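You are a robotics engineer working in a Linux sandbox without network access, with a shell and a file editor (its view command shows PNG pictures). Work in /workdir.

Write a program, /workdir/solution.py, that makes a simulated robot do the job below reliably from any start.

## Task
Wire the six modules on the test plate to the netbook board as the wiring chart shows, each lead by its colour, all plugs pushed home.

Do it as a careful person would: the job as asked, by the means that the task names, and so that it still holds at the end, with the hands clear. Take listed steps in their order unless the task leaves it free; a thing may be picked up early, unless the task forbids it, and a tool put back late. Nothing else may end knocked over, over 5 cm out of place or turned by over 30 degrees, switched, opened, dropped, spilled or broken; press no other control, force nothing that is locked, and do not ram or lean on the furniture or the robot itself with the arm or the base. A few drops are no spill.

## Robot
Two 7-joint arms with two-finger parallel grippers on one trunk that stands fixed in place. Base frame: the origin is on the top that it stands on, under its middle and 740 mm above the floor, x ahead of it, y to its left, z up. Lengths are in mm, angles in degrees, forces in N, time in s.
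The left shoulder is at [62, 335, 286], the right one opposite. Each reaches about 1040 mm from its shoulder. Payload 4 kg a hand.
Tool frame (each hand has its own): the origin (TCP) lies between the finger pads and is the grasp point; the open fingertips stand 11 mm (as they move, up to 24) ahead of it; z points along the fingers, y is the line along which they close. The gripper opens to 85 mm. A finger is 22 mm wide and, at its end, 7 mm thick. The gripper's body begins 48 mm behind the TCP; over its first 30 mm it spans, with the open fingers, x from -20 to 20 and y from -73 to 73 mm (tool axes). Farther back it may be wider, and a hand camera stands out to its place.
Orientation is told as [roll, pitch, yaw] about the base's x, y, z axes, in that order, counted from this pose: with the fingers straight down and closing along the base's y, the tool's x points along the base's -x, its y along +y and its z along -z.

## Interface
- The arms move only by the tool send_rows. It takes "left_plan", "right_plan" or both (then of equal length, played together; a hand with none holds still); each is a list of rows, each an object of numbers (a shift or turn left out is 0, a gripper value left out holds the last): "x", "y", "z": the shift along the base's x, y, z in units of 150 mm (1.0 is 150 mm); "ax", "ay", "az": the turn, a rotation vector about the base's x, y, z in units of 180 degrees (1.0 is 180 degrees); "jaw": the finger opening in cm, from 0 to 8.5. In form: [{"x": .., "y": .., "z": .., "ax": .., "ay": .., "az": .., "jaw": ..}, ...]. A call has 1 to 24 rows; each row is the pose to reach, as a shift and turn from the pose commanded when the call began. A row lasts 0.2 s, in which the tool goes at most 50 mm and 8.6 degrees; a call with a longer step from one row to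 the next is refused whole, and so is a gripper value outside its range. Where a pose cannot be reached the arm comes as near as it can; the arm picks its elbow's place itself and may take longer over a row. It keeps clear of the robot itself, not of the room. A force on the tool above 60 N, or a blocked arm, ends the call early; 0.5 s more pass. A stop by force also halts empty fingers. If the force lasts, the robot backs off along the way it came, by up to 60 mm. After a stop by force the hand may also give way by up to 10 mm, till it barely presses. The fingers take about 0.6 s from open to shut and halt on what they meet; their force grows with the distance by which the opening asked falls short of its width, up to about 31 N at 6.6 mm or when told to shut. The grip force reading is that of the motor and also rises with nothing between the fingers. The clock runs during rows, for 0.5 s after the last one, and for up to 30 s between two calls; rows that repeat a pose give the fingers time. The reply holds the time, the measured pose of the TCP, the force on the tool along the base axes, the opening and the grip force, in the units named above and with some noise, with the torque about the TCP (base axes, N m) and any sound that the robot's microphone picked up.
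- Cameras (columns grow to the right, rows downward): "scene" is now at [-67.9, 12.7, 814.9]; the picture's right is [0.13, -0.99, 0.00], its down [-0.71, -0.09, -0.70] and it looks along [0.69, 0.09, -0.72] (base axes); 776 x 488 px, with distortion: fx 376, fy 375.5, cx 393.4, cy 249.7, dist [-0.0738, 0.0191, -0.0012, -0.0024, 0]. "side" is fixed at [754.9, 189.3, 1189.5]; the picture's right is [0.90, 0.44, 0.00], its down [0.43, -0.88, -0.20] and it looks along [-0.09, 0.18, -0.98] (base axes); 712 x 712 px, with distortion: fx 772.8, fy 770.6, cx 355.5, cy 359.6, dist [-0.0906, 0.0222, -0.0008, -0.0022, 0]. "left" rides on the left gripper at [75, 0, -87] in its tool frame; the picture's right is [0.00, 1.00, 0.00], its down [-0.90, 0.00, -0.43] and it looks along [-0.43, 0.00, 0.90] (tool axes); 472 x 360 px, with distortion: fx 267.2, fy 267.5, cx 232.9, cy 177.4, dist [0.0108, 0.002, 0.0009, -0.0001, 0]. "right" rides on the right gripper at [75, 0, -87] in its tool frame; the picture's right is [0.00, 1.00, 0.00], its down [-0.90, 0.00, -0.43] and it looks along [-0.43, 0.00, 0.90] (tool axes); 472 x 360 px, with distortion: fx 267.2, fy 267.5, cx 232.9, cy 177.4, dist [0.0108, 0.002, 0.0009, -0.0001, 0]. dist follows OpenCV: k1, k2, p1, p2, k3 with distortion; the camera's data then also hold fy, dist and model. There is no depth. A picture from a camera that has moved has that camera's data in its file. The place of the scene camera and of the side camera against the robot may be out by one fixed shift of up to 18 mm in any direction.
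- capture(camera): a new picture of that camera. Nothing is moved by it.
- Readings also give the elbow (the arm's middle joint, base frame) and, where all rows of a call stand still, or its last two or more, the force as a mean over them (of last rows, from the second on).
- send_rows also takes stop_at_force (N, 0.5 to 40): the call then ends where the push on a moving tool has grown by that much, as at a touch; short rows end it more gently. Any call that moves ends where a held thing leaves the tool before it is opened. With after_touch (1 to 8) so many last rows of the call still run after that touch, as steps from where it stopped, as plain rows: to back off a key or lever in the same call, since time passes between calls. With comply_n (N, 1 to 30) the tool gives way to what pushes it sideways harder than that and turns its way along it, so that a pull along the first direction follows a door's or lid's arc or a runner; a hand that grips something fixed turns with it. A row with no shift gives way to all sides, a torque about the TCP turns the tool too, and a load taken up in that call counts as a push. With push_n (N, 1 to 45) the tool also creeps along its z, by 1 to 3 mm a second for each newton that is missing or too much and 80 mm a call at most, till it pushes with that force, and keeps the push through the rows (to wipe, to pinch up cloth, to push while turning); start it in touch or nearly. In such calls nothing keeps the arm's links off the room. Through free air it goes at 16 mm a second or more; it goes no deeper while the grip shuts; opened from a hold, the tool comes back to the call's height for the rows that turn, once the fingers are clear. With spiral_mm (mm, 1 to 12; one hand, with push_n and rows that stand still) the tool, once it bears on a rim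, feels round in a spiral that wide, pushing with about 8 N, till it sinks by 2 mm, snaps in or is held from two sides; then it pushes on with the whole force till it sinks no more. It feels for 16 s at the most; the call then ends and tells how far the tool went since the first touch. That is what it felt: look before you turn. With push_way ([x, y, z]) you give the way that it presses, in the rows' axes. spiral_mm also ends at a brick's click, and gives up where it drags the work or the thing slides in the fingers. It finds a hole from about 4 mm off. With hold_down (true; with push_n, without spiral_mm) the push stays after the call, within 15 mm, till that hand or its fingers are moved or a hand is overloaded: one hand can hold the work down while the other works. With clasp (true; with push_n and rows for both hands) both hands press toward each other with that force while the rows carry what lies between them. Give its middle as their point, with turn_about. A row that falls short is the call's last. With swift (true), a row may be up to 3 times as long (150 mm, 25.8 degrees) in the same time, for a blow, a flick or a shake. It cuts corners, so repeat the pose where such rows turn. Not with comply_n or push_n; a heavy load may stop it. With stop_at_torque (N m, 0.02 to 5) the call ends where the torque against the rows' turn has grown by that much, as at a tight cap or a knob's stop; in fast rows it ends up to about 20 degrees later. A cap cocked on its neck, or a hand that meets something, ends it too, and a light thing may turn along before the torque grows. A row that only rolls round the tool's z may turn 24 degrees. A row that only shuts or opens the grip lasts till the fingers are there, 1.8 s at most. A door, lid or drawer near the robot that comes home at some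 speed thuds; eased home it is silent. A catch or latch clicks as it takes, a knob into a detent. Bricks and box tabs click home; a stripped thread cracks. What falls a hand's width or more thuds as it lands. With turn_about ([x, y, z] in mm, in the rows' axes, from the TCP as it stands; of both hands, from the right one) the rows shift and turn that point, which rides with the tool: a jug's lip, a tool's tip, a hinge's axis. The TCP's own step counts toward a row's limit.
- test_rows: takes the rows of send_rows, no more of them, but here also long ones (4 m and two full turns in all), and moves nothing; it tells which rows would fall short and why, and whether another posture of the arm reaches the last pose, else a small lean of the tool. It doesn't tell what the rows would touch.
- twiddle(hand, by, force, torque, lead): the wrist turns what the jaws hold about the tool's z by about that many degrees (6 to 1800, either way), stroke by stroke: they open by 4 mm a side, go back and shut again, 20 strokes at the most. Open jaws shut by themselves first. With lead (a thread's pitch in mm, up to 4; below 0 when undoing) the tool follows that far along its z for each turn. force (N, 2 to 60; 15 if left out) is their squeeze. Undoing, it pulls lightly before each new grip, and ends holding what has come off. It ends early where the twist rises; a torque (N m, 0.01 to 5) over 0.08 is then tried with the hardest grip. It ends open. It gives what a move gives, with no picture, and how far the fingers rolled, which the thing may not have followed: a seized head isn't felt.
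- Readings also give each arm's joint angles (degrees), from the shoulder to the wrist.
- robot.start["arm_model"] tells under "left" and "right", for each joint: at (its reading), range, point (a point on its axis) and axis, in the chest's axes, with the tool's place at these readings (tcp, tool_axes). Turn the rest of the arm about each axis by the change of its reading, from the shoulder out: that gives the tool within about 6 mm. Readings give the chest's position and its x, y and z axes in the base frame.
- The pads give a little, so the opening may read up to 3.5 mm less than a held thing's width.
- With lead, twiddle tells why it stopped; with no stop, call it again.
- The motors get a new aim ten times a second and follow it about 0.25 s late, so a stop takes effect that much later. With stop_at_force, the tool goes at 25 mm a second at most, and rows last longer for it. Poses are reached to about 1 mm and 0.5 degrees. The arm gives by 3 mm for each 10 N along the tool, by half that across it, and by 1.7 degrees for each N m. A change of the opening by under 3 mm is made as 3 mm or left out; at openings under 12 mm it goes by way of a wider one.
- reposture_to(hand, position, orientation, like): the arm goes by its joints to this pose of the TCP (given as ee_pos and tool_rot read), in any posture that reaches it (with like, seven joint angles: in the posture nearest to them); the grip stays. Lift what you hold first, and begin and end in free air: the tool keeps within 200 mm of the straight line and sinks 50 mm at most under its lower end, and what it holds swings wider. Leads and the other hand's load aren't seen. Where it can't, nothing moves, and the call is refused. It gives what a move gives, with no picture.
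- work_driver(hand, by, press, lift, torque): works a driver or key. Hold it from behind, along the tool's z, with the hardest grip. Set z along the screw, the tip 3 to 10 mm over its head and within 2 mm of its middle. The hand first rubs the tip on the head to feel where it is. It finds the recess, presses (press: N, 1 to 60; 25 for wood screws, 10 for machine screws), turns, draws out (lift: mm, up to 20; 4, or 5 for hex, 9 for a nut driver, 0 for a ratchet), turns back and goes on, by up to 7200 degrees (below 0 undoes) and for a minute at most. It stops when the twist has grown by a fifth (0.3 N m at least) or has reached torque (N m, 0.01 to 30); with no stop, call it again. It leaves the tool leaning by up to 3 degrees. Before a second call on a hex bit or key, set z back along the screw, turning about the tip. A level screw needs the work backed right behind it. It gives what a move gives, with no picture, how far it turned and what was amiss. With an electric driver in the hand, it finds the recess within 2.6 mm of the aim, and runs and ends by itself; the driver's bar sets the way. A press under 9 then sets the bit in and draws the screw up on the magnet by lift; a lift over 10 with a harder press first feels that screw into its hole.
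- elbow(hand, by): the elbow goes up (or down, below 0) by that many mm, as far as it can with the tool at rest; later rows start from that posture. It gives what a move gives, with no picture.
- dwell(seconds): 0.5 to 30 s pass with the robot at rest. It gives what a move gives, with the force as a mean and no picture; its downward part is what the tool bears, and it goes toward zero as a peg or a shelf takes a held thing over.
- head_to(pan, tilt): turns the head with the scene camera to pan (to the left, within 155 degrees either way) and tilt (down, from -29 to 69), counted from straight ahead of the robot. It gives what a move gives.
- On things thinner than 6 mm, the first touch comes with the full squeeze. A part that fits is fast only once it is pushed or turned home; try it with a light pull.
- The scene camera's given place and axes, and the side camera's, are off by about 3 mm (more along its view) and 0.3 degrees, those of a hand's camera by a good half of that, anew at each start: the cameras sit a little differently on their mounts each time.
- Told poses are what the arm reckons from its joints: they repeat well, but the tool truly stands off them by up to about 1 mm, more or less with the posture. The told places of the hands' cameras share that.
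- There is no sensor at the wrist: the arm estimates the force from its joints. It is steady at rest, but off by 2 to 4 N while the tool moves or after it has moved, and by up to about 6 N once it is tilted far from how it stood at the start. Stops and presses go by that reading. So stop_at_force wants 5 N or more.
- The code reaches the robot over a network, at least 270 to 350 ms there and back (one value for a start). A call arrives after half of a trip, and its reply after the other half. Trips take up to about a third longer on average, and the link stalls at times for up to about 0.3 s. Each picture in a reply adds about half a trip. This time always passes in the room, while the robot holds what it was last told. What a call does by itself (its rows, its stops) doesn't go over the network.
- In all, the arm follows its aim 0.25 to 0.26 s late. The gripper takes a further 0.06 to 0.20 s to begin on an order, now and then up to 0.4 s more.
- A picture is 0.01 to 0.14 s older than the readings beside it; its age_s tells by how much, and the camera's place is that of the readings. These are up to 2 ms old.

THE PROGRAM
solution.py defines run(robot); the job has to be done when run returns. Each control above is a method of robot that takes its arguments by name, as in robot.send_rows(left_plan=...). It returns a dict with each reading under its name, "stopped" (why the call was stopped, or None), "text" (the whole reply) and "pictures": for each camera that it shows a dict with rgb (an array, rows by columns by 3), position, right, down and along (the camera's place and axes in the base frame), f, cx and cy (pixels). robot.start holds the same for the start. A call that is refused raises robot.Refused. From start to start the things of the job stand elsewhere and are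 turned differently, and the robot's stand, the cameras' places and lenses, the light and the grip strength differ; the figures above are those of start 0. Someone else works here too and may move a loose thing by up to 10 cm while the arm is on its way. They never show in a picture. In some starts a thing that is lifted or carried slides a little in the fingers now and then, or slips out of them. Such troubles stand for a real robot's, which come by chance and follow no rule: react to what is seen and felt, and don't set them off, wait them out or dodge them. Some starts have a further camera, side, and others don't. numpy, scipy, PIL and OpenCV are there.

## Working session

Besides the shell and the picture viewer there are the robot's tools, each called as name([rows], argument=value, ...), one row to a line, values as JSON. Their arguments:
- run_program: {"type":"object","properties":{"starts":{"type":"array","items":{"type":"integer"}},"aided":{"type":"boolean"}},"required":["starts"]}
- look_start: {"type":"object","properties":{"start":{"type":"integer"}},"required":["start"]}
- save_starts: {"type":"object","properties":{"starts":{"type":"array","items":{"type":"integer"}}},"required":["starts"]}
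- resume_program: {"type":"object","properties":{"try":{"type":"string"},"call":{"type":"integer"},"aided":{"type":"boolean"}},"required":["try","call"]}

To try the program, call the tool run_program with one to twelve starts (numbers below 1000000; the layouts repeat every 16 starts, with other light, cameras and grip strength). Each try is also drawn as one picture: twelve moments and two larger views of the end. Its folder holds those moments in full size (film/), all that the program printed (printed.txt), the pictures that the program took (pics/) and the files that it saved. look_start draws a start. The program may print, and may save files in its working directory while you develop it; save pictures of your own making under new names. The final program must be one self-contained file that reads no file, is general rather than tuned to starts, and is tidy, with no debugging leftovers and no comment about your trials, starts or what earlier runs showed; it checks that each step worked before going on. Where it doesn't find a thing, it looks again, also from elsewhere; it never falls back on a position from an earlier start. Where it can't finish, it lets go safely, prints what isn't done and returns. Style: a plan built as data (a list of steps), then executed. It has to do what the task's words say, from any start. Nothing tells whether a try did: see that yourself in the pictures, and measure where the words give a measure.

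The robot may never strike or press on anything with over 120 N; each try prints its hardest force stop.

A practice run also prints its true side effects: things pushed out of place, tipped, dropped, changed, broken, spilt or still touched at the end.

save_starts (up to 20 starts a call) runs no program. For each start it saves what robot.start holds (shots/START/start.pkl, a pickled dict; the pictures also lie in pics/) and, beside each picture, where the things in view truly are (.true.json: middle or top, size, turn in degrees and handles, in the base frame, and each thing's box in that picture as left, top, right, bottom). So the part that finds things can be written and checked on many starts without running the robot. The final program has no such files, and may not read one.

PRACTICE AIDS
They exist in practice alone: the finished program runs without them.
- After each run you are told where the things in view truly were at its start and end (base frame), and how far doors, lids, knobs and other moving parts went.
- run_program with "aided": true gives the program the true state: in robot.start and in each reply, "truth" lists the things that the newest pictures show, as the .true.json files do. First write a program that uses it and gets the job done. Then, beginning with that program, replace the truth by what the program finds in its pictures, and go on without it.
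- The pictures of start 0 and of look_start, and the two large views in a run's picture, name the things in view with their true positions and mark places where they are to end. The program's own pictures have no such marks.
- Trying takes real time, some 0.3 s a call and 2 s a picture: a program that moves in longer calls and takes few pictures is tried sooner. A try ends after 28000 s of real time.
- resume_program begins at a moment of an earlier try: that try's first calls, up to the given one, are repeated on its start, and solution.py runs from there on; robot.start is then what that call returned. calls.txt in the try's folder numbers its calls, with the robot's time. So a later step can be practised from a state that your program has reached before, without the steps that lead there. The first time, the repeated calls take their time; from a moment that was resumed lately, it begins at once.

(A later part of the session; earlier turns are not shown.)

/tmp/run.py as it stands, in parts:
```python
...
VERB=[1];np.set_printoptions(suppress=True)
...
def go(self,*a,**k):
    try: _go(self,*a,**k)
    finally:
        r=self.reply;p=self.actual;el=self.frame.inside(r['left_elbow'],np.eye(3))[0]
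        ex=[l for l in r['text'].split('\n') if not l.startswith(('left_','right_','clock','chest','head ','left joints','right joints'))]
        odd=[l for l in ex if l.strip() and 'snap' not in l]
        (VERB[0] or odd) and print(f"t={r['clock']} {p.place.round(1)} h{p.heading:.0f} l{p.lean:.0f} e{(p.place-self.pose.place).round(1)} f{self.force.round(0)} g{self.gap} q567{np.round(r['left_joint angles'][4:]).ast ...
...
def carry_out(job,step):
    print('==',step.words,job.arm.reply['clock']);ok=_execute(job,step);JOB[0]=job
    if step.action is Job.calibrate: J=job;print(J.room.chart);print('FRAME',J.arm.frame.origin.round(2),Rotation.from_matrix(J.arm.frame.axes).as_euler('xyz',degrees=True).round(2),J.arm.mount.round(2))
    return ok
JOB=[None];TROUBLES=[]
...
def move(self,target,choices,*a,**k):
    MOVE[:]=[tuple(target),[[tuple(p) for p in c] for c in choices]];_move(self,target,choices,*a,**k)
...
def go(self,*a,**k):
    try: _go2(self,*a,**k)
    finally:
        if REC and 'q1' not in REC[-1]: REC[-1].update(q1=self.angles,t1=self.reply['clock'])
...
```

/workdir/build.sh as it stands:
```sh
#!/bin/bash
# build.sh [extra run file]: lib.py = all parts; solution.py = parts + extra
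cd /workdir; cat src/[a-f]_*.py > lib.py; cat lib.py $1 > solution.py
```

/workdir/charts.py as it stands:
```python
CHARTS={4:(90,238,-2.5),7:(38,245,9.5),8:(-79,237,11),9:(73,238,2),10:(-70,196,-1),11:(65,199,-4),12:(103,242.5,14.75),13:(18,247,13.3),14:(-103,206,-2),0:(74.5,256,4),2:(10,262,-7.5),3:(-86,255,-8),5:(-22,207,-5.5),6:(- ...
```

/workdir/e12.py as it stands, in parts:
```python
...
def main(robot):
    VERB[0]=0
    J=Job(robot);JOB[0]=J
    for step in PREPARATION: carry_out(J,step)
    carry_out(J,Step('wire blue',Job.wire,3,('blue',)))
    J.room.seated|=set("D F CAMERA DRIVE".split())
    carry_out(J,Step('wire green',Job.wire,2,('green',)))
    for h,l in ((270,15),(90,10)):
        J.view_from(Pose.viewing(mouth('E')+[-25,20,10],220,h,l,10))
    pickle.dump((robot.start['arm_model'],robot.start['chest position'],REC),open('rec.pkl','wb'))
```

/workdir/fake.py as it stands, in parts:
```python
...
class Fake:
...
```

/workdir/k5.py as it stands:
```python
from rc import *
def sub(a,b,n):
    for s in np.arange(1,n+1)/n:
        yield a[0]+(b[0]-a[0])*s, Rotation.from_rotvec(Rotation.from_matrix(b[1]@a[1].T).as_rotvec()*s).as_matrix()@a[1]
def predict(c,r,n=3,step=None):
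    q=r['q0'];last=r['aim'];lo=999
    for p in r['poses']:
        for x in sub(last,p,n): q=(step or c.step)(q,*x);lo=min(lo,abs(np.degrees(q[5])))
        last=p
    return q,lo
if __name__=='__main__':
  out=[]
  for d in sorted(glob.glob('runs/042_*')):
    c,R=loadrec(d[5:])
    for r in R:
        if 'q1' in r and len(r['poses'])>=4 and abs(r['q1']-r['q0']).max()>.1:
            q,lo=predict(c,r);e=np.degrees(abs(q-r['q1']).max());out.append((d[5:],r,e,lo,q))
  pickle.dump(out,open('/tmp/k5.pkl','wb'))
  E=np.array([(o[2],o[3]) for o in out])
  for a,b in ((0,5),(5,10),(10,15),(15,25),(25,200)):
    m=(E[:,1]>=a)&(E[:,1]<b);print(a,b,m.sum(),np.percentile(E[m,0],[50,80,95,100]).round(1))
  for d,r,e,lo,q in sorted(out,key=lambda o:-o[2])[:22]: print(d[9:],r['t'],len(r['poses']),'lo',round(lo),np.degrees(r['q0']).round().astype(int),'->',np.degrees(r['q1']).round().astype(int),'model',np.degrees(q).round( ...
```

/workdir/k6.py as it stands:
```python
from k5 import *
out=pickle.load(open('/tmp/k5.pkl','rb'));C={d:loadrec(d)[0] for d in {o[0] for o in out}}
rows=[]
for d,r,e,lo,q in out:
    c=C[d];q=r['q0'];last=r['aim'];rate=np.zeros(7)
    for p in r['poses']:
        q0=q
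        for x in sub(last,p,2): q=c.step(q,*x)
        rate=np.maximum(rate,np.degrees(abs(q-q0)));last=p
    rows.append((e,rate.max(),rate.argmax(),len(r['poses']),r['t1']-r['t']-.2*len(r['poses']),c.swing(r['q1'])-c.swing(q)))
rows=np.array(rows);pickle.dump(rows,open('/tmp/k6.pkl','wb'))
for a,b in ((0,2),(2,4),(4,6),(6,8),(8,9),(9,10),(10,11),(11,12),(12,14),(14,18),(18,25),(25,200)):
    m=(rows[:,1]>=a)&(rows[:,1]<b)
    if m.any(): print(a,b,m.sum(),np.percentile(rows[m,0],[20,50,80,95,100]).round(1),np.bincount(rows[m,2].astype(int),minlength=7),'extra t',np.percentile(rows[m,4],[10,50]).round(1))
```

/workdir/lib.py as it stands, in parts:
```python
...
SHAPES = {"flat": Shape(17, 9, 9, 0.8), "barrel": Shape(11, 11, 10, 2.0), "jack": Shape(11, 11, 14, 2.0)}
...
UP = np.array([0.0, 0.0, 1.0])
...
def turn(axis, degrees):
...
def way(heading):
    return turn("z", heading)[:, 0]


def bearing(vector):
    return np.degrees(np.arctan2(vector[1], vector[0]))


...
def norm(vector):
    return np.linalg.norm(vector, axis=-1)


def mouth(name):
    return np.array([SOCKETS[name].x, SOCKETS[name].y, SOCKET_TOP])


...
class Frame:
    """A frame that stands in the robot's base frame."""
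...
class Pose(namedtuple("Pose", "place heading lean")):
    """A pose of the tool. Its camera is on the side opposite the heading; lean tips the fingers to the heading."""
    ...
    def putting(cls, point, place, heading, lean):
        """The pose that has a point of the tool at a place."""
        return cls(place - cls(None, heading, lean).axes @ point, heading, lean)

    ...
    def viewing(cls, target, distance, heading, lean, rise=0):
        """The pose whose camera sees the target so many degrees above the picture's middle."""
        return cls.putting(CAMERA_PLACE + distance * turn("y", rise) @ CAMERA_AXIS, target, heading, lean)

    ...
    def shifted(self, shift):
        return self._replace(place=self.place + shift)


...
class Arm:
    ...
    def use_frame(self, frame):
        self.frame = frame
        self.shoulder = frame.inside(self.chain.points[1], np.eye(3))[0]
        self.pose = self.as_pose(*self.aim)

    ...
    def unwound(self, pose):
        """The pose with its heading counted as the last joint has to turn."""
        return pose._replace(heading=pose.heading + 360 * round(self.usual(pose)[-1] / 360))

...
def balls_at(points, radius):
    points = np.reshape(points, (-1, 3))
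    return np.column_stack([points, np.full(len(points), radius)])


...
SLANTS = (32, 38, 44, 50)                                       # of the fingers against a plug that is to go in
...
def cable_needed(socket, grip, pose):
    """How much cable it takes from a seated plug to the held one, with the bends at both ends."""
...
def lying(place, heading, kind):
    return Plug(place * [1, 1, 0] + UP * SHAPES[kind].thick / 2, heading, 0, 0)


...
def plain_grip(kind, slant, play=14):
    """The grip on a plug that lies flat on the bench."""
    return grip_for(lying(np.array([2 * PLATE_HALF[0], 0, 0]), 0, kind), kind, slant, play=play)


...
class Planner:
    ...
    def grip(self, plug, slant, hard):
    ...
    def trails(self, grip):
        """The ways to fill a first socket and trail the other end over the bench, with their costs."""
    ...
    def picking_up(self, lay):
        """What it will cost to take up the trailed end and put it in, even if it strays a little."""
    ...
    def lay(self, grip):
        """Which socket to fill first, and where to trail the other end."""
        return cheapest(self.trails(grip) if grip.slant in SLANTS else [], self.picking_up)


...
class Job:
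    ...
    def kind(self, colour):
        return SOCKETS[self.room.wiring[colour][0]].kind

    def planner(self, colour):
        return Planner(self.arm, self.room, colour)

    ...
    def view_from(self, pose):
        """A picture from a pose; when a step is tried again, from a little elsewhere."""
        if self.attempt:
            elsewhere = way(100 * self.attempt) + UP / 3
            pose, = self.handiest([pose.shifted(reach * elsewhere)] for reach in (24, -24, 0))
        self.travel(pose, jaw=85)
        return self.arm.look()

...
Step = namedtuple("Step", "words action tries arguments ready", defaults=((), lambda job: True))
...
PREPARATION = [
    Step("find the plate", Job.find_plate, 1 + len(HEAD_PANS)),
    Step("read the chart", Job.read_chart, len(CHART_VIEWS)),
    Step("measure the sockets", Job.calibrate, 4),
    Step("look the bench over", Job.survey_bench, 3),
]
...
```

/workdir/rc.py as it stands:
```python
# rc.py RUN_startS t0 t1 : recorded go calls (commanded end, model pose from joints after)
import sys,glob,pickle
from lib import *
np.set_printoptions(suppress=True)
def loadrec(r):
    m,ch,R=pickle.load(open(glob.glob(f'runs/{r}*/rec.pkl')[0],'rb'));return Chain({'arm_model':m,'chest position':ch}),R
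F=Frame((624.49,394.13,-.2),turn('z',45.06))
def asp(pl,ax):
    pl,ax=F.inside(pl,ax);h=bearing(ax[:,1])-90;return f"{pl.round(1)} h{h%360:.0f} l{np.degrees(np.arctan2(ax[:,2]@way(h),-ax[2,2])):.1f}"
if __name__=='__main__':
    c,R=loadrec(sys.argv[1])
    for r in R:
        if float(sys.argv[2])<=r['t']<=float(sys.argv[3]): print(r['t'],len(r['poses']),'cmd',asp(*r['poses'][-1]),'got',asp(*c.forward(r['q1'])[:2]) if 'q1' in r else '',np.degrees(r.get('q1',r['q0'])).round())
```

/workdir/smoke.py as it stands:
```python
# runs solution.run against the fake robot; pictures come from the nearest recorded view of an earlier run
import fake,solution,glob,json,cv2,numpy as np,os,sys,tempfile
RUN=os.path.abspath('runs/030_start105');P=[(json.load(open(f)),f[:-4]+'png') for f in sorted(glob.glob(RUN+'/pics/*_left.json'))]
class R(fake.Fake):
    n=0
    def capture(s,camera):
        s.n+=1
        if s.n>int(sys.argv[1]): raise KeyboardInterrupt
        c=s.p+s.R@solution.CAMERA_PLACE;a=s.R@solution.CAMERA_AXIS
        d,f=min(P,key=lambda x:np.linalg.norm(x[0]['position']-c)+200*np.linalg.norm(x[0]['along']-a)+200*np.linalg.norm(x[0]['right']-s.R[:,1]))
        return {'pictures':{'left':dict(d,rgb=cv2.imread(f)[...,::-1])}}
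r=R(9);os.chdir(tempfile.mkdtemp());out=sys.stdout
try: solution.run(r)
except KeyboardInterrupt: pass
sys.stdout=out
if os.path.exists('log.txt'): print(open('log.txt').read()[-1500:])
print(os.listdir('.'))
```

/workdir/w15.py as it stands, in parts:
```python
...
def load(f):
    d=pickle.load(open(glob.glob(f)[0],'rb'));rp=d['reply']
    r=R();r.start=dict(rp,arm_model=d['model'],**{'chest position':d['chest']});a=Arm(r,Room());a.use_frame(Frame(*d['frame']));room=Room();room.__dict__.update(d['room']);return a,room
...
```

```bash
cd /workdir; grep -E "==|grip at|insert|push|TROUBLE|LAX|JAM|lay anew|aside|stopped|reach" runs/046_start559/log.txt | cut -c1-170 | sed -n 5,75p; grep -c -E "LAX" runs/046*/log.txt | tr '\n' ' '; grep -c -E "JAM" runs/046*/log.txt | tr '\n' ' '; grep -h -B3 -A8 TROUBLE runs/046_start549/log.txt | cut -c1-200
```

```text
== wire the blue lead 68.5
   grip at [170. 152.   4.] h 257 slant 50 jaw 39 t 125.0
   insert Entry(socket='C', heading=270) t 159.2 gap 17.3
   push 5.3 [ 1. -2. 11.] [-31.6  -1.1] True True
   grip at [  74. -168.    4.] h 131 slant 38 jaw 31 t 197.2
   insert Entry(socket='TOUCHPAD', heading=270) t 229.1 gap 17.3
   push 9.1 [ 0. -1. 19.] [-100.5  -72.4] True True
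== wire the white lead 254.2
   grip at [ 246. -117.    4.] h 102 slant 32 jaw 39 t 278.5
   insert Entry(socket='D', heading=270) t 328.1 gap 17.3
   push 6.7 [ 1. -0. 12.] [31.8 -0.4] True True
   grip at [ 112. -166.    4.] h 140 slant 38 jaw 31 t 359.6
   LAX 1 389.4 [  21.   57.   36.  101. -150.   30.  128.] to [-100.   92.   93.] 270 38
   insert Entry(socket='CAMERA', heading=270) t 412.3 gap 17.3
   push 8.8 [ 1. -1. 14.] [-100.2   71.5] True True
== wire the orange lead 432.9
   grip at [-305. -137.    4.] h 84 slant 50 jaw 31 t 466.8
   insert Entry(socket='DRIVE', heading=270) t 530.4 gap 17.3
   push 10.3 [-1.  1.  9.] [99.2 -0.1] True True
   grip at [ 189. -158.    4.] h 150 slant 38 jaw 31 t 584.2
   insert Entry(socket='F', heading=270) t 636.1 gap 17.3
   push 9.8 [ 0. -1. 13.] [ 31.4 -58.8] True True
== wire the green lead 662.5
   grip at [-290.  176.    6.] h 269 slant 32 jaw 25 t 727.8
   insert Entry(socket='SPEAKER', heading=225) t 795.6 gap 10.9
   push 14.0 [-0. -0. 13.] [-100.6   -0.5] True True
   grip at [-222. -154.    6.] h 58 slant 44 jaw 25 t 842.7
   insert Entry(socket='E', heading=60) t 861.4 gap 10.9
   push 12.7 [-1.  0. 38.] [-32.1 -57.7] True False
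   push 14.7 [-1.  1. 40.] [-32.4 -58.7] True False
   push 11.9 [ 1. -1. 39.] [-32.2 -57.6] True False
TROUBLE 969.9 insert < h < second_end < wire < carry_out [-214. -140.   79.] 58 -46 gap 20.8
TROUBLE 1005.3 measure < second_end < wire < carry_out [-209.  -75.   94.] 38 -40 gap 85.1
TROUBLE 1043.9 measure < second_end < wire < carry_out [-229. -105.   94.] 39 -40 gap 85.1
   lay anew
   insert Entry(socket='E', heading=0) t 1139.9 gap 11.2
   push 13.7 [-2.  2. 41.] [-31.9 -58.6] True False
   push 6.7 [-1. -1. 33.] [-31.  -58.8] True True
TROUBLE 1202.7 second_end < wire < carry_out [-89. -58. 125.] 0 34 gap 20.8
   grip at [  96. -127.    6.] h 148 slant 50 jaw 45 t 1234.4
TROUBLE 1248.2 halt < go < go < go < close_on < grasp [  90. -119.   35.] 148 -34 gap 11.2
   grip at [ 115. -127.    8.] h 88 slant 50 jaw 37 t 1288.6
   insert Entry(socket='SPEAKER', heading=0) t 1318.2 gap 10.9
   push -2.7 [-0. -0. 19.] [-100.3    0.2] False False
   push -2.8 [-2.  0. 14.] [-100.    -1.7] False False
   push -2.7 [-1.  1. 15.] [-98.4   2. ] False False
   push -2.4 [-2.  1. 16.] [-95.5  -1.5] False False
   push -2.2 [-1.  1. 17.] [-93.9   2.5] False False
   push 2.3 [-1.  0. 38.] [-102.2   -0.2] True False
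   push 14.0 [ 0. -0. 24.] [-99.3   0. ] True True
== wire the red lead 1419.7
   grip at [229. 122.   6.] h 219 slant 38 jaw 25 t 1469.8
   insert Entry(socket='CHARGER', heading=30) t 1533.8 gap 10.9
   push 7.0 [ 0. -0. 39.] [100.4 -72.1] True False
   push 6.5 [-1. -0. 12.] [ 99.8 -71.8] True True
   grip at [260.  28.   6.] h 200 slant 44 jaw 25 t 1609.2
   insert Entry(socket='B', heading=225) t 1634.4 gap 10.9
   push 10.4 [ 2. -2. 18.] [31.7 57.9] True True
== wire the yellow lead 1657.9
   grip at [-191.  171.    6.] h 273 slant 32 jaw 29 t 1697.4
   insert Entry(socket='FAN', heading=300) t 1740.7 gap 10.9
   push 10.1 [-0.  0. 12.] [100.   71.8] True True
   grip at [255.  24.   6.] h 207 slant 44 jaw 25 t 1778.9
   insert Entry(socket='A', heading=240) t 1802.8 gap 11.2
   push 10.7 [-0.  0. 14.] [-33.   56.9] True True
== look the plugs over 1829.5
runs/046_start548/log.txt:0 runs/046_start549/log.txt:0 runs/046_start550/log.txt:1 runs/046_start551/log.txt:0 runs/046_start552/log.txt:0 runs/046_start553/log.txt:0 runs/046_start554/log.txt:2 runs/046_start555/log.txt:0 runs/046_start556/log.txt:1 runs/046_start557/log.txt:0 runs/046_start558/log.txt:1 runs/046_start559/log.txt:1 runs/046_start548/log.txt:0 runs/046_start549/log.txt:0 runs/046_start550/log.txt:0 runs/046_start551/log.txt:0 runs/046_start552/log.txt:0 runs/046_start553/log.txt:0 runs/046_start554/log.txt:0 runs/046_start555/log.txt:0 runs/046_start556/log.txt:0 runs/046_start557/log.txt:0 runs/046_start558/log.txt:0 runs/046_start559/log.txt:0    carry to [ 64. -95. 220.] 270
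t=145.6 [211.8   4.4 162.3] h100 l-40 e[0. 0. 0.] f[ 1. -1. -0.] g0.0 q567[-72  70  97] sw26 stopped in row 4 (left hand): the held thing left the tool; the commanded pose is now the measured one hear
Trying to wire the blue lead: stopped in row 4 (left hand): the held thing left the tool; the commanded pose is now the measured one
TROUBLE 146.8 halt < go < go < go < steer < steer [212.   4. 162.] 100 -40 gap 0.0
   fit 2 blue [249.8 188.    5.1] [69.5  2.1 -3.1] 0.045
   fit 2 blue [249.3 187.6   6.8] [ 76.6 -21.6 110.8] 0.097
   grip at [250. 188.   4.] h 239 slant 32 jaw 35 t 187.4
   carry to [ 64.  96. 221.] 90
   insert Entry(socket='C', heading=90) t 233.2 gap 17.2
   push 7.8 [ 2. -1. 11.] [-31.    0.5] True True
   fit 2 blue [ 49.7 151.6   4.8] [25.2  1.6 -1.2] 0.024
   fit 2 blue [ 49.6 151.7   6.9] [ 25.2   0.3 129.7] 0.033
```

```bash
cd /workdir && sed -i "s#runs/042_\*#runs/046_*#" k5.py && python3 k5.py | head -16 | cut -c1-200; python3 k6.py
```

```text
0 5 11 [0.5 1.  3.2 4.2]
5 10 5 [1.6 1.8 1.9 2. ]
10 15 12 [1.1 1.7 2.8 3.9]
15 25 103 [0.9 1.5 2.  3.2]
25 200 1461 [ 0.6  1.   1.5 73.7]
549 142.5 17 lo 69 [-24  71  22  53 -81  69 112] -> [-18  59  32  57 -72  70  97] model [  1  51  57  42 -45  94  23]
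555 6.5 7 lo 98 [   4   37   14   54    0   97 -128] -> [  20   58   29   48   20  118 -126] model [  18   58   24   48   22  117 -128]
556 554.5 14 lo 0 [  4  48  19  75 -52  16  44] -> [-17  64 -25  81 -47 -26  59] model [-15  63 -21  81 -46 -24  54]
554 584.5 13 lo 14 [   9   65   14   56 -141   20  133] -> [  13   63   28   83 -156   15  130] model [  12   63   26   83 -159   14  134]
559 7.0 7 lo 97 [   0   35    5   56    5   96 -130] -> [  16   57   21   49   25  118 -130] model [  15   57   17   49   27  117 -131]
554 1119.7 18 lo 26 [-24  61  36  11 -30 111  77] -> [ 35  50  63  97  12  25 104] model [ 34  50  61  97  16  26 101]
548 105.1 16 lo 60 [ 25  44  63  69 -38  88 -59] -> [106  13  84 115  -5  60 -65] model [104  12  81 115  -3  60 -67]
550 976.5 18 lo 93 [-20  55  38  26 -52  92  62] -> [  5  58  53  23 -22  94 121] model [  5  57  50  23 -18  94 120]
556 474.9 18 lo 16 [  32   45   31  131 -142   48  149] -> [ 38  12  33 119 -38  27  51] model [ 41  12  37 119 -40  28  52]
551 6.8 7 lo 99 [   2   38   12   50    0   98 -127] -> [  18   58   26   48   22  118 -128] model [  17   57   23   48   23  117 -129]
554 804.0 8 lo 42 [ 31  19  55 120 -40  64 136] -> [ 46   7  60 133 -44  42  98] model [ 49   7  63 133 -44  42  98]
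0 2 165 [0.3 0.5 0.9 1.3 1.9] [ 6 50  1  8 19 61 20] extra t [0.8 0.9]
2 4 265 [0.3 0.4 0.9 1.4 3.9] [  2  40   0 118  31  45  29] extra t [0.8 0.9]
4 6 304 [0.3 0.6 1.  1.5 4.8] [44  9  1 76 14 75 85] extra t [0.8 1. ]
6 8 823 [ 0.4  0.7  1.1  1.7 73.7] [ 52   2   3 194  50  99 423] extra t [0.8 1.2]
8 9 28 [0.5 1.2 1.7 2.  3.2] [ 1  0  0  4  4  0 19] extra t [0.8 0.9]
9 10 5 [1.1 1.5 2.4 3.7 4.2] [0 0 2 0 2 0 1] extra t [0.9 1. ]
10 11 1 [1.8 1.8 1.8 1.8 1.8] [0 0 0 0 0 0 1] extra t [1.6 1.6]
12 14 1 [1. 1. 1. 1. 1.] [0 0 1 0 0 0 0] extra t [2.1 2.1]
```

```bash
cd /workdir && cat charts.py; cat > bl.py <<'EOF'
import sys
from fake import *
from charts import *
LAY=pickle.load(open('layouts.pkl','rb'))
def job(n):
    r=Fake(n);J=Job(r);arm=J.arm;arm.use_frame(Frame((624.49,394.13,-.2),turn('z',45.06)))
    J.room.wiring={'red': ('CHARGER', 'B'), 'orange': ('DRIVE', 'F'), 'yellow': ('FAN', 'A'), 'green': ('SPEAKER', 'E'), 'blue': ('TOUCHPAD', 'C'), 'white': ('CAMERA','D')}
    J.plugs={c:[lying(a,bearing(a-b),J.kind(c)),lying(b,bearing(b-a),J.kind(c))] for c,(a,b) in LAY[n].items()}
    J.room.chart=np.array(CHARTS[n])
    J.room.lying={c:np.vstack([balls_at(np.linspace(v[0].middle,v[1].middle,40)*[1,1,.4],2)]+[balls_at([p.middle+way(p.heading)*k for k in (-8,0,8)],SHAPES[J.kind(c)].wide/2) for p in v]) for c,v in J.plugs.items()}
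    return J
if __name__=='__main__':
  for n in map(int,sys.argv[1:]):
    J=job(n);out=[]
    for sl in (32,50):
        P=J.planner('blue');g=plain_grip('flat',sl);B={}
        for c,l in P.trails(g):
            if l:
                c+=P.picking_up(l);k=(l.entry.socket,l.entry.heading)
                if c<B.get(k,(np.inf,))[0]: B[k]=(round(float(c),1),l.trail)
        out.append(B)
    print(n,J.room.chart,*out,flush=True)
EOF
OMP_NUM_THREADS=1 python3 bl.py 0 1 2 3 4 5 6 7 & OMP_NUM_THREADS=1 python3 bl.py 8 9 10 11 12 13 14 15; wait; for f in runs/04[126]_*/log.txt; do s=${f:14:3}; echo $((s%16)) $s $(grep -m1 -o "socket='C', heading=[0-9]*" $f | cut -d= -f3) $(grep -o "wire the [a-z]*" $f | head -3 | cut -c10); done | sort -n | awk '{printf "%s:%s %s%s%s | ", $1,$3,$4,$5,$6}'
```

```text
CHARTS={4:(90,238,-2.5),7:(38,245,9.5),8:(-79,237,11),9:(73,238,2),10:(-70,196,-1),11:(65,199,-4),12:(103,242.5,14.75),13:(18,247,13.3),14:(-103,206,-2),0:(74.5,256,4),2:(10,262,-7.5),3:(-86,255,-8),5:(-22,207,-5.5),6:(-71,231,8),15:(-33,243,4.5)}
0 [ 74.5 256.    4. ] {('C', 90): (1.0, 75), ('C', 270): (1.9, 310)} {('C', 270): (1.9, 310)}
8 [-79 237  11] {('C', 90): (1.1, 65), ('C', 270): (1.9, 310)} {('C', 270): (1.9, 310)}
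9 [ 73 238   2] {('C', 90): (1.1, 70), ('C', 270): (1.9, 310)} {('C', 270): (1.9, 310)}
10 [-70 196  -1] {('C', 90): (2.8, 50), ('C', 270): (1.9, 310)} {('C', 270): (1.9, 310)}
11 [ 65 199  -4] {('C', 90): (1.6, 50), ('C', 270): (1.9, 310)} {('C', 270): (1.9, 310)}
12 [103.   242.5   14.75] {('C', 90): (1.1, 65), ('C', 270): (1.9, 310)} {('C', 270): (1.9, 310)}
13 [ 18.  247.   13.3] {('C', 90): (1.1, 70), ('C', 270): (1.9, 310)} {('C', 270): (1.9, 310)}
14 [-103  206   -2] {('C', 90): (1.7, 50), ('C', 270): (1.9, 310)} {('C', 270): (1.9, 310)}
15 [-33.  243.    4.5] {('C', 90): (1.1, 65), ('C', 270): (1.9, 310)} {('C', 270): (1.9, 310)}
0:90 obw | 0:90 obw | 1:270 bwo | 1:270 bwo | 2:90 obw | 2:90 obb | 3:90 oob | 3:90 obw | 4:90 obw | 4:90 obw | 5:270 bwo | 5:90 bbw | 6:90 bwo | 6:90 bwo | 7:270 bww | 7:90 bwo | 8:90 bwo | 8:90 bwo | 9:90 bwo | 9:90 bwo | 10:270 bwo | 10:270 bwo | 11:90 bwo | 11:90 bwo | 12:90 bwo | 12:90 bwo | 12:90 bwo | 13:90 bwo | 13:90 bwo | 13:90 bwo | 14:270 bwo | 14:270 bww | 14:270 bwo | 15:270 bwo | 15:270 bwo | 15:270 bwo | Traceback (most recent call last):
  File "/workdir/bl.py", line 14, in <module>
    J=job(n);out=[]
  File "/workdir/bl.py", line 9, in job
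    J.room.chart=np.array(CHARTS[n])
                          ~~~~~~^^^
KeyError: 1
```

```bash
cd /workdir && grep -h -m1 -A1 "measure the sockets" runs/042_start545/log.txt | tail -1; sed -i 's/15:(-33,243,4.5)}/15:(-33,243,4.5),1:CH1}/' charts.py; python3 - <<'EOF'
import re
L=open('/workdir/runs/042_start545/log.txt').read().split('\n');l=[x for x in L if x.startswith('[')][0]
s=open('/workdir/charts.py').read().replace('CH1',str(tuple(round(float(x),1) for x in l.strip('[] ').split())));open('/workdir/charts.py','w').write(s);print(s[-60:])
EOF
cat > bl2.py <<'EOF'
from bl import *
for n in map(int,sys.argv[1:]):
    J=job(n);P=J.planner('blue')
    for p in J.plugs['blue']:
        o=[]
        for sl in SLANTS+(65,90):
            c,g=P.grip(p,sl,P.hard)
            if c<np.inf:
                lc,l=P.lay(g);o.append(f"{sl}:{c+(sl-32)/10:.1f}+{lc:.1f}({l and l.entry.heading})")
        print(n,p.middle[:2].round(),round(p.heading),*o,flush=True)
EOF
OMP_NUM_THREADS=1 python3 bl2.py 1 5 7 & OMP_NUM_THREADS=1 python3 bl2.py 15 14 10; wait
```

```text
[-15.   207.5    0.75]
-5.5),6:(-71,231,8),15:(-33,243,4.5),1:(-15.0, 207.5, 0.8)}

15 [ 200. -105.] -83 32:14.5+1.1(90) 38:5.9+1.9(270) 44:6.2+1.9(270) 50:4.9+1.9(270) 65:7.6+inf(None)
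1 [ 224. -121.] -89 32:2.1+1.3(90) 38:1.1+1.9(270) 44:1.7+1.9(270) 50:2.3+1.9(270) 65:6.8+inf(None)
15 [169. 157.] 97 32:6.3+1.1(90) 38:5.2+1.9(270) 44:4.2+1.9(270) 50:3.8+1.9(270) 65:3.9+inf(None) 90:5.8+inf(None)
1 [220. 141.] 91 32:6.0+1.3(90) 38:5.4+1.9(270) 44:5.8+1.9(270) 50:6.4+1.9(270) 65:7.0+inf(None) 90:6.7+inf(None)
14 [238.  -4.] -82 32:8.8+1.7(90) 38:4.6+1.9(270) 44:5.0+1.9(270) 50:5.2+1.9(270) 65:6.3+inf(None)
14 [203. 258.] 98 32:6.6+1.7(90) 38:6.9+1.9(270) 44:5.3+1.9(270) 50:4.9+1.9(270) 65:4.9+inf(None) 90:5.8+inf(None)
5 [212. -74.] -98 32:2.2+1.6(90) 38:1.1+1.9(270) 44:1.7+1.9(270) 50:2.3+1.9(270) 65:5.6+inf(None)
5 [250. 187.] 82 32:2.7+1.6(90) 38:2.7+1.9(270) 44:3.2+1.9(270) 50:3.8+1.9(270) 65:5.3+inf(None)
10 [ 225. -115.] -90 32:3.7+1.9(270) 38:1.8+1.9(270) 44:1.7+1.9(270) 50:2.3+1.9(270) 65:6.5+inf(None)
10 [225. 147.] 90 32:4.9+1.9(270) 38:5.2+1.9(270) 44:5.8+1.9(270) 50:6.4+1.9(270) 65:6.6+inf(None) 90:7.0+inf(None)
7 [207. -96.] -97 32:3.6+1.1(90) 38:3.4+1.9(270) 44:3.0+1.9(270) 50:3.4+1.9(270) 65:7.5+inf(None)
7 [239. 165.] 83 32:4.0+1.1(90) 38:3.9+1.9(270) 44:3.9+1.9(270) 50:4.2+1.9(270) 65:5.6+inf(None) 90:7.8+inf(None)
```

```bash
cd /workdir && cat > e13.py <<'EOF'
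import os,inspect,textwrap
S=int(os.getcwd().split('start')[-1]) if 'start' in os.getcwd() else 0
VAR=S//16%4
def bring_over(self, grip, first, entry, back=False):
    def upright(offset, rise):
        height = 20 + rise + np.sqrt(max(120 ** 2 - norm(offset) ** 2, 35 ** 2))
        return arm.unwound(Pose.putting(grip.tip, foot + offset + UP * height, entry.heading, grip.slant))
    arm = self.arm
    foot, across = mouth(first) * [1, 1, 0], mouth(entry.socket) - mouth(first)
    end = arm.unwound(Pose.putting(grip.tip, mouth(entry.socket) + UP * 18, entry.heading, grip.slant))
    out = bearing(grip.pose.place - foot)
    passing = [0.25 * across, 0.6 * across];r1,r2=((0,0),(0,22),(25,25),(0,38))[VAR]
    stops = [grip.pose.shifted(UP * 3), grip.pose.shifted(UP * 50 - 25 * way(out)),
             Pose.putting(grip.middle, foot + 80 * way(out) + UP * (140+r1), grip.pose.heading, -20),
             Pose.putting(grip.middle, foot + passing[0] + UP * (150+r1), end.heading, -5),
             upright(passing[1], r1), upright(across, r2), end]
    print('NEED',VAR,[round(cable_needed(first,grip,p)) for p in stops])
    _, lifted, *vias, above, end = stops[::-1] if back else stops
    most = max(175, *(cable_needed(first, grip, pose) + 4 for pose in (lifted, above)))
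    arm.go(lifted, speed=80)
    self.move(above, [vias], speed=130, rules=[lambda pose: cable_needed(first, grip, pose) < most], then=[end])
    snap(self);arm.go(end, speed=80);snap(self)
def snap(J):
    with suppress(J.robot.Refused): J.robot.capture(camera='side')
Job.bring_over=bring_over
def main(robot):
    VERB[0]=0
    J=Job(robot);JOB[0]=J
    for step in PREPARATION: carry_out(J,step)
    carry_out(J,Step('wire blue',Job.wire,3,('blue',)))
    for h,l in ((270,15),(90,10)):
        J.view_from(Pose.viewing(mouth('E')+[-25,20,10],220,h,l,10))
EOF
cat dev.py e13.py > /tmp/run.py; ./build.sh /tmp/run.py; OMP_NUM_THREADS=1 python3 smoke.py 10 | tail -3
```

```text
== wire blue 36.0

['log.txt']
```

run_program(starts=[15,31,47,63,79,95,111,127], aided=true)

```text
start 15: the program ran to its end; ended at 256 s after 114 calls; force stops 0; side effects: none; picture: runs/047_start15/film.png
truly, at the start (base frame, mm): white lead middle [800.0, 583.0, 2.0]; white plug middle [884.0, 482.0, 5.0], turned 37.0 degrees; white plug middle [721.0, 687.0, 5.0], turned 32.0 degrees; green lead middle [387.0, 228.0, 2.0]; green plug middle [482.0, 134.0, 6.0], turned 42.0 degrees; green plug middle [289.0, 319.0, 6.0], turned 44.0 degrees; blue lead middle [737.0, 544.0, 2.0]; blue plug middle [840.0, 462.0, 5.0], turned 52.0 degrees; blue plug middle [633.0, 625.0, 5.0], turned 52.0 degrees; yellow lead middle [447.0, 280.0, 2.0]; yellow plug middle [527.0, 176.0, 6.0], turned 38.0 degrees; yellow plug middle [366.0, 383.0, 6.0], turned 38.0 degrees; orange lead middle [429.0, 182.0, 4.0]; orange plug middle [509.0, 78.0, 5.0], turned 39.0 degrees; orange plug middle [350.0, 287.0, 5.0], turned 37.0 degrees; red lead middle [801.0, 636.0, 3.0]
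truly, at the end (base frame, mm): white lead middle [800.0, 583.0, 2.0]; white plug middle [884.0, 482.0, 5.0], turned 37.0 degrees; white plug middle [721.0, 687.0, 5.0], turned 32.0 degrees; green lead middle [387.0, 228.0, 2.0]; green plug middle [482.0, 134.0, 6.0], turned 42.0 degrees; green plug middle [289.0, 319.0, 6.0], turned 44.0 degrees; blue lead middle [624.0, 314.0, 60.0]; blue plug middle [604.0, 273.0, 38.0], turned -135.0 degrees; blue plug middle [602.0, 371.0, 38.0], turned 45.0 degrees; yellow lead middle [447.0, 280.0, 2.0]; yellow plug middle [527.0, 176.0, 6.0], turned 38.0 degrees; yellow plug middle [366.0, 383.0, 6.0], turned 38.0 degrees; orange lead middle [429.0, 182.0, 4.0]; orange plug middle [509.0, 78.0, 5.0], turned 39.0 degrees; orange plug middle [350.0, 287.0, 5.0], turned 37.0 degrees; red lead middle [801.0, 636.0, 3.0]
END 2

start 31: the program ran to its end; ended at 252 s after 114 calls; force stops 0; side effects: none; picture: runs/047_start31/film.png
truly, at the start (base frame, mm): white lead middle [800.0, 583.0, 2.0]; white plug middle [884.0, 482.0, 5.0], turned 37.0 degrees; white plug middle [721.0, 687.0, 5.0], turned 32.0 degrees; green lead middle [387.0, 228.0, 2.0]; green plug middle [482.0, 134.0, 6.0], turned 42.0 degrees; green plug middle [289.0, 319.0, 6.0], turned 44.0 degrees; blue lead middle [737.0, 544.0, 2.0]; blue plug middle [840.0, 462.0, 5.0], turned 52.0 degrees; blue plug middle [633.0, 625.0, 5.0], turned 52.0 degrees; yellow lead middle [447.0, 280.0, 2.0]; yellow plug middle [527.0, 176.0, 6.0], turned 38.0 degrees; yellow plug middle [366.0, 383.0, 6.0], turned 38.0 degrees; orange lead middle [429.0, 182.0, 4.0]; orange plug middle [509.0, 78.0, 5.0], turned 39.0 degrees; orange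 plug middle [350.0, 287.0, 5.0], turned 37.0 degrees; red lead middle [801.0, 636.0, 3.0]
truly, at the end (base frame, mm): white lead middle [800.0, 583.0, 2.0]; white plug middle [884.0, 482.0, 5.0], turned 37.0 degrees; white plug middle [721.0, 687.0, 5.0], turned 32.0 degrees; green lead middle [387.0, 228.0, 2.0]; green plug middle [482.0, 134.0, 6.0], turned 42.0 degrees; green plug middle [289.0, 319.0, 6.0], turned 44.0 degrees; blue lead middle [627.0, 321.0, 70.0]; blue plug middle [604.0, 273.0, 38.0], turned -135.0 degrees; blue plug middle [602.0, 371.0, 38.0], turned 45.0 degrees; yellow lead middle [447.0, 280.0, 2.0]; yellow plug middle [527.0, 176.0, 6.0], turned 38.0 degrees; yellow plug middle [366.0, 383.0, 6.0], turned 38.0 degrees; orange lead middle [429.0, 182.0, 4.0]; orange plug middle [509.0, 78.0, 5.0], turned 39.0 degrees; orange plug middle [350.0, 287.0, 5.0], turned 37.0 degrees; red lead middle [801.0, 636.0, 3.0]
END 2

start 47: the program ran to its end; ended at 260 s after 119 calls; force stops 0; side effects: none; picture: runs/047_start47/film.png
truly, at the start (base frame, mm): white lead middle [800.0, 583.0, 2.0]; white plug middle [884.0, 482.0, 5.0], turned 37.0 degrees; white plug middle [721.0, 687.0, 5.0], turned 32.0 degrees; green lead middle [387.0, 228.0, 2.0]; green plug middle [482.0, 134.0, 6.0], turned 42.0 degrees; green plug middle [289.0, 319.0, 6.0], turned 44.0 degrees; blue lead middle [737.0, 544.0, 2.0]; blue plug middle [840.0, 462.0, 5.0], turned 52.0 degrees; blue plug middle [633.0, 625.0, 5.0], turned 52.0 degrees; yellow lead middle [447.0, 280.0, 2.0]; yellow plug middle [527.0, 176.0, 6.0], turned 38.0 degrees; yellow plug middle [366.0, 383.0, 6.0], turned 38.0 degrees; orange lead middle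 [429.0, 182.0, 4.0]; orange plug middle [509.0, 78.0, 5.0], turned 39.0 degrees; orange plug middle [350.0, 287.0, 5.0], turned 37.0 degrees; red lead middle [801.0, 636.0, 3.0]
truly, at the end (base frame, mm): white lead middle [800.0, 583.0, 2.0]; white plug middle [884.0, 482.0, 5.0], turned 37.0 degrees; white plug middle [721.0, 687.0, 5.0], turned 32.0 degrees; green lead middle [387.0, 228.0, 2.0]; green plug middle [482.0, 134.0, 6.0], turned 42.0 degrees; green plug middle [289.0, 319.0, 6.0], turned 44.0 degrees; blue lead middle [626.0, 315.0, 62.0]; blue plug middle [604.0, 273.0, 38.0], turned -135.0 degrees; blue plug middle [602.0, 371.0, 38.0], turned 44.0 degrees; yellow lead middle [447.0, 280.0, 2.0]; yellow plug middle [527.0, 176.0, 6.0], turned 38.0 degrees; yellow plug middle [366.0, 383.0, 6.0], turned 38.0 degrees; orange lead middle [429.0, 182.0, 4.0]; orange plug middle [509.0, 78.0, 5.0], turned 39.0 degrees; orange plug middle [350.0, 287.0, 5.0], turned 37.0 degrees; red lead middle [801.0, 636.0, 3.0]
END 2

start 63: the program ran to its end; ended at 250 s after 123 calls; force stops 0; side effects: none; picture: runs/047_start63/film.png
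truly, at the start (base frame, mm): white lead middle [800.0, 583.0, 2.0]; white plug middle [884.0, 482.0, 5.0], turned 37.0 degrees; white plug middle [721.0, 687.0, 5.0], turned 32.0 degrees; green lead middle [387.0, 228.0, 2.0]; green plug middle [482.0, 134.0, 6.0], turned 42.0 degrees; green plug middle [289.0, 319.0, 6.0], turned 44.0 degrees; blue lead middle [737.0, 544.0, 2.0]; blue plug middle [840.0, 462.0, 5.0], turned 52.0 degrees; blue plug middle [633.0, 625.0, 5.0], turned 52.0 degrees; yellow lead middle [447.0, 280.0, 2.0]; yellow plug middle [527.0, 176.0, 6.0], turned 38.0 degrees; yellow plug middle [366.0, 383.0, 6.0], turned 38.0 degrees; orange lead middle [429.0, 182.0, 4.0]; orange plug middle [509.0, 78.0, 5.0], turned 39.0 degrees; orange plug middle [350.0, 287.0, 5.0], turned 37.0 degrees; red lead middle [801.0, 636.0, 3.0]
truly, at the end (base frame, mm): white lead middle [800.0, 583.0, 2.0]; white plug middle [884.0, 482.0, 5.0], turned 37.0 degrees; white plug middle [721.0, 687.0, 5.0], turned 32.0 degrees; green lead middle [387.0, 228.0, 2.0]; green plug middle [482.0, 134.0, 6.0], turned 42.0 degrees; green plug middle [289.0, 319.0, 6.0], turned 44.0 degrees; blue lead middle [626.0, 323.0, 73.0]; blue plug middle [604.0, 273.0, 38.0], turned -135.0 degrees; blue plug middle [602.0, 371.0, 38.0], turned 44.0 degrees; yellow lead middle [447.0, 280.0, 2.0]; yellow plug middle [527.0, 176.0, 6.0], turned 38.0 degrees; yellow plug middle [366.0, 383.0, 6.0], turned 38.0 degrees; orange lead middle [429.0, 182.0, 4.0]; orange plug middle [509.0, 78.0, 5.0], turned 39.0 degrees; orange plug middle [350.0, 287.0, 5.0], turned 37.0 degrees; red lead middle [801.0, 636.0, 3.0]
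END 2

start 79: the program ran to its end; ended at 266 s after 118 calls; force stops 0; side effects: none; picture: runs/047_start79/film.png
truly, at the start (base frame, mm): white lead middle [800.0, 583.0, 2.0]; white plug middle [884.0, 482.0, 5.0], turned 37.0 degrees; white plug middle [721.0, 687.0, 5.0], turned 32.0 degrees; green lead middle [387.0, 228.0, 2.0]; green plug middle [482.0, 134.0, 6.0], turned 42.0 degrees; green plug middle [289.0, 319.0, 6.0], turned 44.0 degrees; blue lead middle [737.0, 544.0, 2.0]; blue plug middle [840.0, 462.0, 5.0], turned 52.0 degrees; blue plug middle [633.0, 625.0, 5.0], turned 52.0 degrees; yellow lead middle [447.0, 280.0, 2.0]; yellow plug middle [527.0, 176.0, 6.0], turned 38.0 degrees; yellow plug middle [366.0, 383.0, 6.0], turned 38.0 degrees; orange lead middle [429.0, 182.0, 4.0]; orange plug middle [509.0, 78.0, 5.0], turned 39.0 degrees; orange plug middle [350.0, 287.0, 5.0], turned 37.0 degrees; red lead middle [801.0, 636.0, 3.0]
truly, at the end (base frame, mm): white lead middle [800.0, 583.0, 2.0]; white plug middle [884.0, 482.0, 5.0], turned 37.0 degrees; white plug middle [721.0, 687.0, 5.0], turned 32.0 degrees; green lead middle [387.0, 228.0, 2.0]; green plug middle [482.0, 134.0, 6.0], turned 42.0 degrees; green plug middle [289.0, 319.0, 6.0], turned 44.0 degrees; blue lead middle [620.0, 312.0, 57.0]; blue plug middle [604.0, 273.0, 38.0], turned -135.0 degrees; blue plug middle [602.0, 371.0, 38.0], turned 45.0 degrees; yellow lead middle [447.0, 280.0, 2.0]; yellow plug middle [527.0, 176.0, 6.0], turned 38.0 degrees; yellow plug middle [366.0, 383.0, 6.0], turned 38.0 degrees; orange lead middle [429.0, 182.0, 4.0]; orange plug middle [509.0, 78.0, 5.0], turned 39.0 degrees; orange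 plug middle [350.0, 287.0, 5.0], turned 37.0 degrees; red lead middle [801.0, 636.0, 3.0]
END 2

start 95: the program ran to its end; ended at 302 s after 140 calls; force stops 0; side effects: none; picture: runs/047_start95/film.png
truly, at the start (base frame, mm): white lead middle [800.0, 583.0, 2.0]; white plug middle [884.0, 482.0, 5.0], turned 37.0 degrees; white plug middle [721.0, 687.0, 5.0], turned 32.0 degrees; green lead middle [387.0, 228.0, 2.0]; green plug middle [482.0, 134.0, 6.0], turned 42.0 degrees; green plug middle [289.0, 319.0, 6.0], turned 44.0 degrees; blue lead middle [737.0, 544.0, 2.0]; blue plug middle [840.0, 462.0, 5.0], turned 52.0 degrees; blue plug middle [633.0, 625.0, 5.0], turned 52.0 degrees; yellow lead middle [447.0, 280.0, 2.0]; yellow plug middle [527.0, 176.0, 6.0], turned 38.0 degrees; yellow plug middle [366.0, 383.0, 6.0], turned 38.0 degrees; orange lead middle [429.0, 182.0, 4.0]; orange plug middle [509.0, 78.0, 5.0], turned 39.0 degrees; orange plug middle [350.0, 287.0, 5.0], turned 37.0 degrees; red lead middle [801.0, 636.0, 3.0]
truly, at the end (base frame, mm): white lead middle [800.0, 583.0, 2.0]; white plug middle [884.0, 482.0, 5.0], turned 37.0 degrees; white plug middle [721.0, 687.0, 5.0], turned 32.0 degrees; green lead middle [387.0, 228.0, 2.0]; green plug middle [482.0, 134.0, 6.0], turned 42.0 degrees; green plug middle [289.0, 319.0, 6.0], turned 44.0 degrees; blue lead middle [621.0, 316.0, 66.0]; blue plug middle [605.0, 272.0, 38.0], turned -135.0 degrees; blue plug middle [602.0, 371.0, 38.0], turned 43.0 degrees; yellow lead middle [447.0, 280.0, 2.0]; yellow plug middle [527.0, 176.0, 6.0], turned 38.0 degrees; yellow plug middle [366.0, 383.0, 6.0], turned 38.0 degrees; orange lead middle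 [429.0, 182.0, 4.0]; orange plug middle [509.0, 78.0, 5.0], turned 39.0 degrees; orange plug middle [350.0, 287.0, 5.0], turned 37.0 degrees; red lead middle [801.0, 636.0, 3.0]
END 2

start 111: the program ran to its end; ended at 245 s after 115 calls; force stops 0; side effects: none; picture: runs/047_start111/film.png
truly, at the start (base frame, mm): white lead middle [800.0, 583.0, 2.0]; white plug middle [884.0, 482.0, 5.0], turned 37.0 degrees; white plug middle [721.0, 687.0, 5.0], turned 32.0 degrees; green lead middle [387.0, 228.0, 2.0]; green plug middle [482.0, 134.0, 6.0], turned 42.0 degrees; green plug middle [289.0, 319.0, 6.0], turned 44.0 degrees; blue lead middle [737.0, 544.0, 2.0]; blue plug middle [840.0, 462.0, 5.0], turned 52.0 degrees; blue plug middle [633.0, 625.0, 5.0], turned 52.0 degrees; yellow lead middle [447.0, 280.0, 2.0]; yellow plug middle [527.0, 176.0, 6.0], turned 38.0 degrees; yellow plug middle [366.0, 383.0, 6.0], turned 38.0 degrees; orange lead middle [429.0, 182.0, 4.0]; orange plug middle [509.0, 78.0, 5.0], turned 39.0 degrees; orange plug middle [350.0, 287.0, 5.0], turned 37.0 degrees; red lead middle [801.0, 636.0, 3.0]
truly, at the end (base frame, mm): white lead middle [800.0, 583.0, 2.0]; white plug middle [884.0, 482.0, 5.0], turned 37.0 degrees; white plug middle [721.0, 687.0, 5.0], turned 32.0 degrees; green lead middle [387.0, 228.0, 2.0]; green plug middle [482.0, 134.0, 6.0], turned 42.0 degrees; green plug middle [289.0, 319.0, 6.0], turned 44.0 degrees; blue lead middle [627.0, 317.0, 64.0]; blue plug middle [604.0, 273.0, 38.0], turned -135.0 degrees; blue plug middle [602.0, 371.0, 38.0], turned 45.0 degrees; yellow lead middle [447.0, 280.0, 2.0]; yellow plug middle [527.0, 176.0, 6.0], turned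 38.0 degrees; yellow plug middle [366.0, 383.0, 6.0], turned 38.0 degrees; orange lead middle [429.0, 182.0, 4.0]; orange plug middle [509.0, 78.0, 5.0], turned 39.0 degrees; orange plug middle [350.0, 287.0, 5.0], turned 37.0 degrees; red lead middle [801.0, 636.0, 3.0]
END 2

start 127: the program ran to its end; ended at 259 s after 117 calls; force stops 0; side effects: none; picture: runs/047_start127/film.png
truly, at the start (base frame, mm): white lead middle [800.0, 583.0, 2.0]; white plug middle [884.0, 482.0, 5.0], turned 37.0 degrees; white plug middle [721.0, 687.0, 5.0], turned 32.0 degrees; green lead middle [387.0, 228.0, 2.0]; green plug middle [482.0, 134.0, 6.0], turned 42.0 degrees; green plug middle [289.0, 319.0, 6.0], turned 44.0 degrees; blue lead middle [737.0, 544.0, 2.0]; blue plug middle [840.0, 462.0, 5.0], turned 52.0 degrees; blue plug middle [633.0, 625.0, 5.0], turned 52.0 degrees; yellow lead middle [447.0, 280.0, 2.0]; yellow plug middle [527.0, 176.0, 6.0], turned 38.0 degrees; yellow plug middle [366.0, 383.0, 6.0], turned 38.0 degrees; orange lead middle [429.0, 182.0, 4.0]; orange plug middle [509.0, 78.0, 5.0], turned 39.0 degrees; orange plug middle [350.0, 287.0, 5.0], turned 37.0 degrees; red lead middle [801.0, 636.0, 3.0]
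truly, at the end (base frame, mm): white lead middle [800.0, 583.0, 2.0]; white plug middle [884.0, 482.0, 5.0], turned 37.0 degrees; white plug middle [721.0, 687.0, 5.0], turned 32.0 degrees; green lead middle [387.0, 228.0, 2.0]; green plug middle [482.0, 134.0, 6.0], turned 42.0 degrees; green plug middle [289.0, 319.0, 6.0], turned 44.0 degrees; blue lead middle [626.0, 315.0, 63.0]; blue plug middle [604.0, 272.0, 38.0], turned -135.0 degrees; blue plug middle [602.0, 371.0, 38.0], turned 44.0 degrees; yellow lead middle [447.0, 280.0, 2.0]; yellow plug middle [527.0, 176.0, 6.0], turned 38.0 degrees; yellow plug middle [366.0, 383.0, 6.0], turned 38.0 degrees; orange lead middle [429.0, 182.0, 4.0]; orange plug middle [509.0, 78.0, 5.0], turned 39.0 degrees; orange plug middle [350.0, 287.0, 5.0], turned 37.0 degrees; red lead middle [801.0, 636.0, 3.0]
END 2
```

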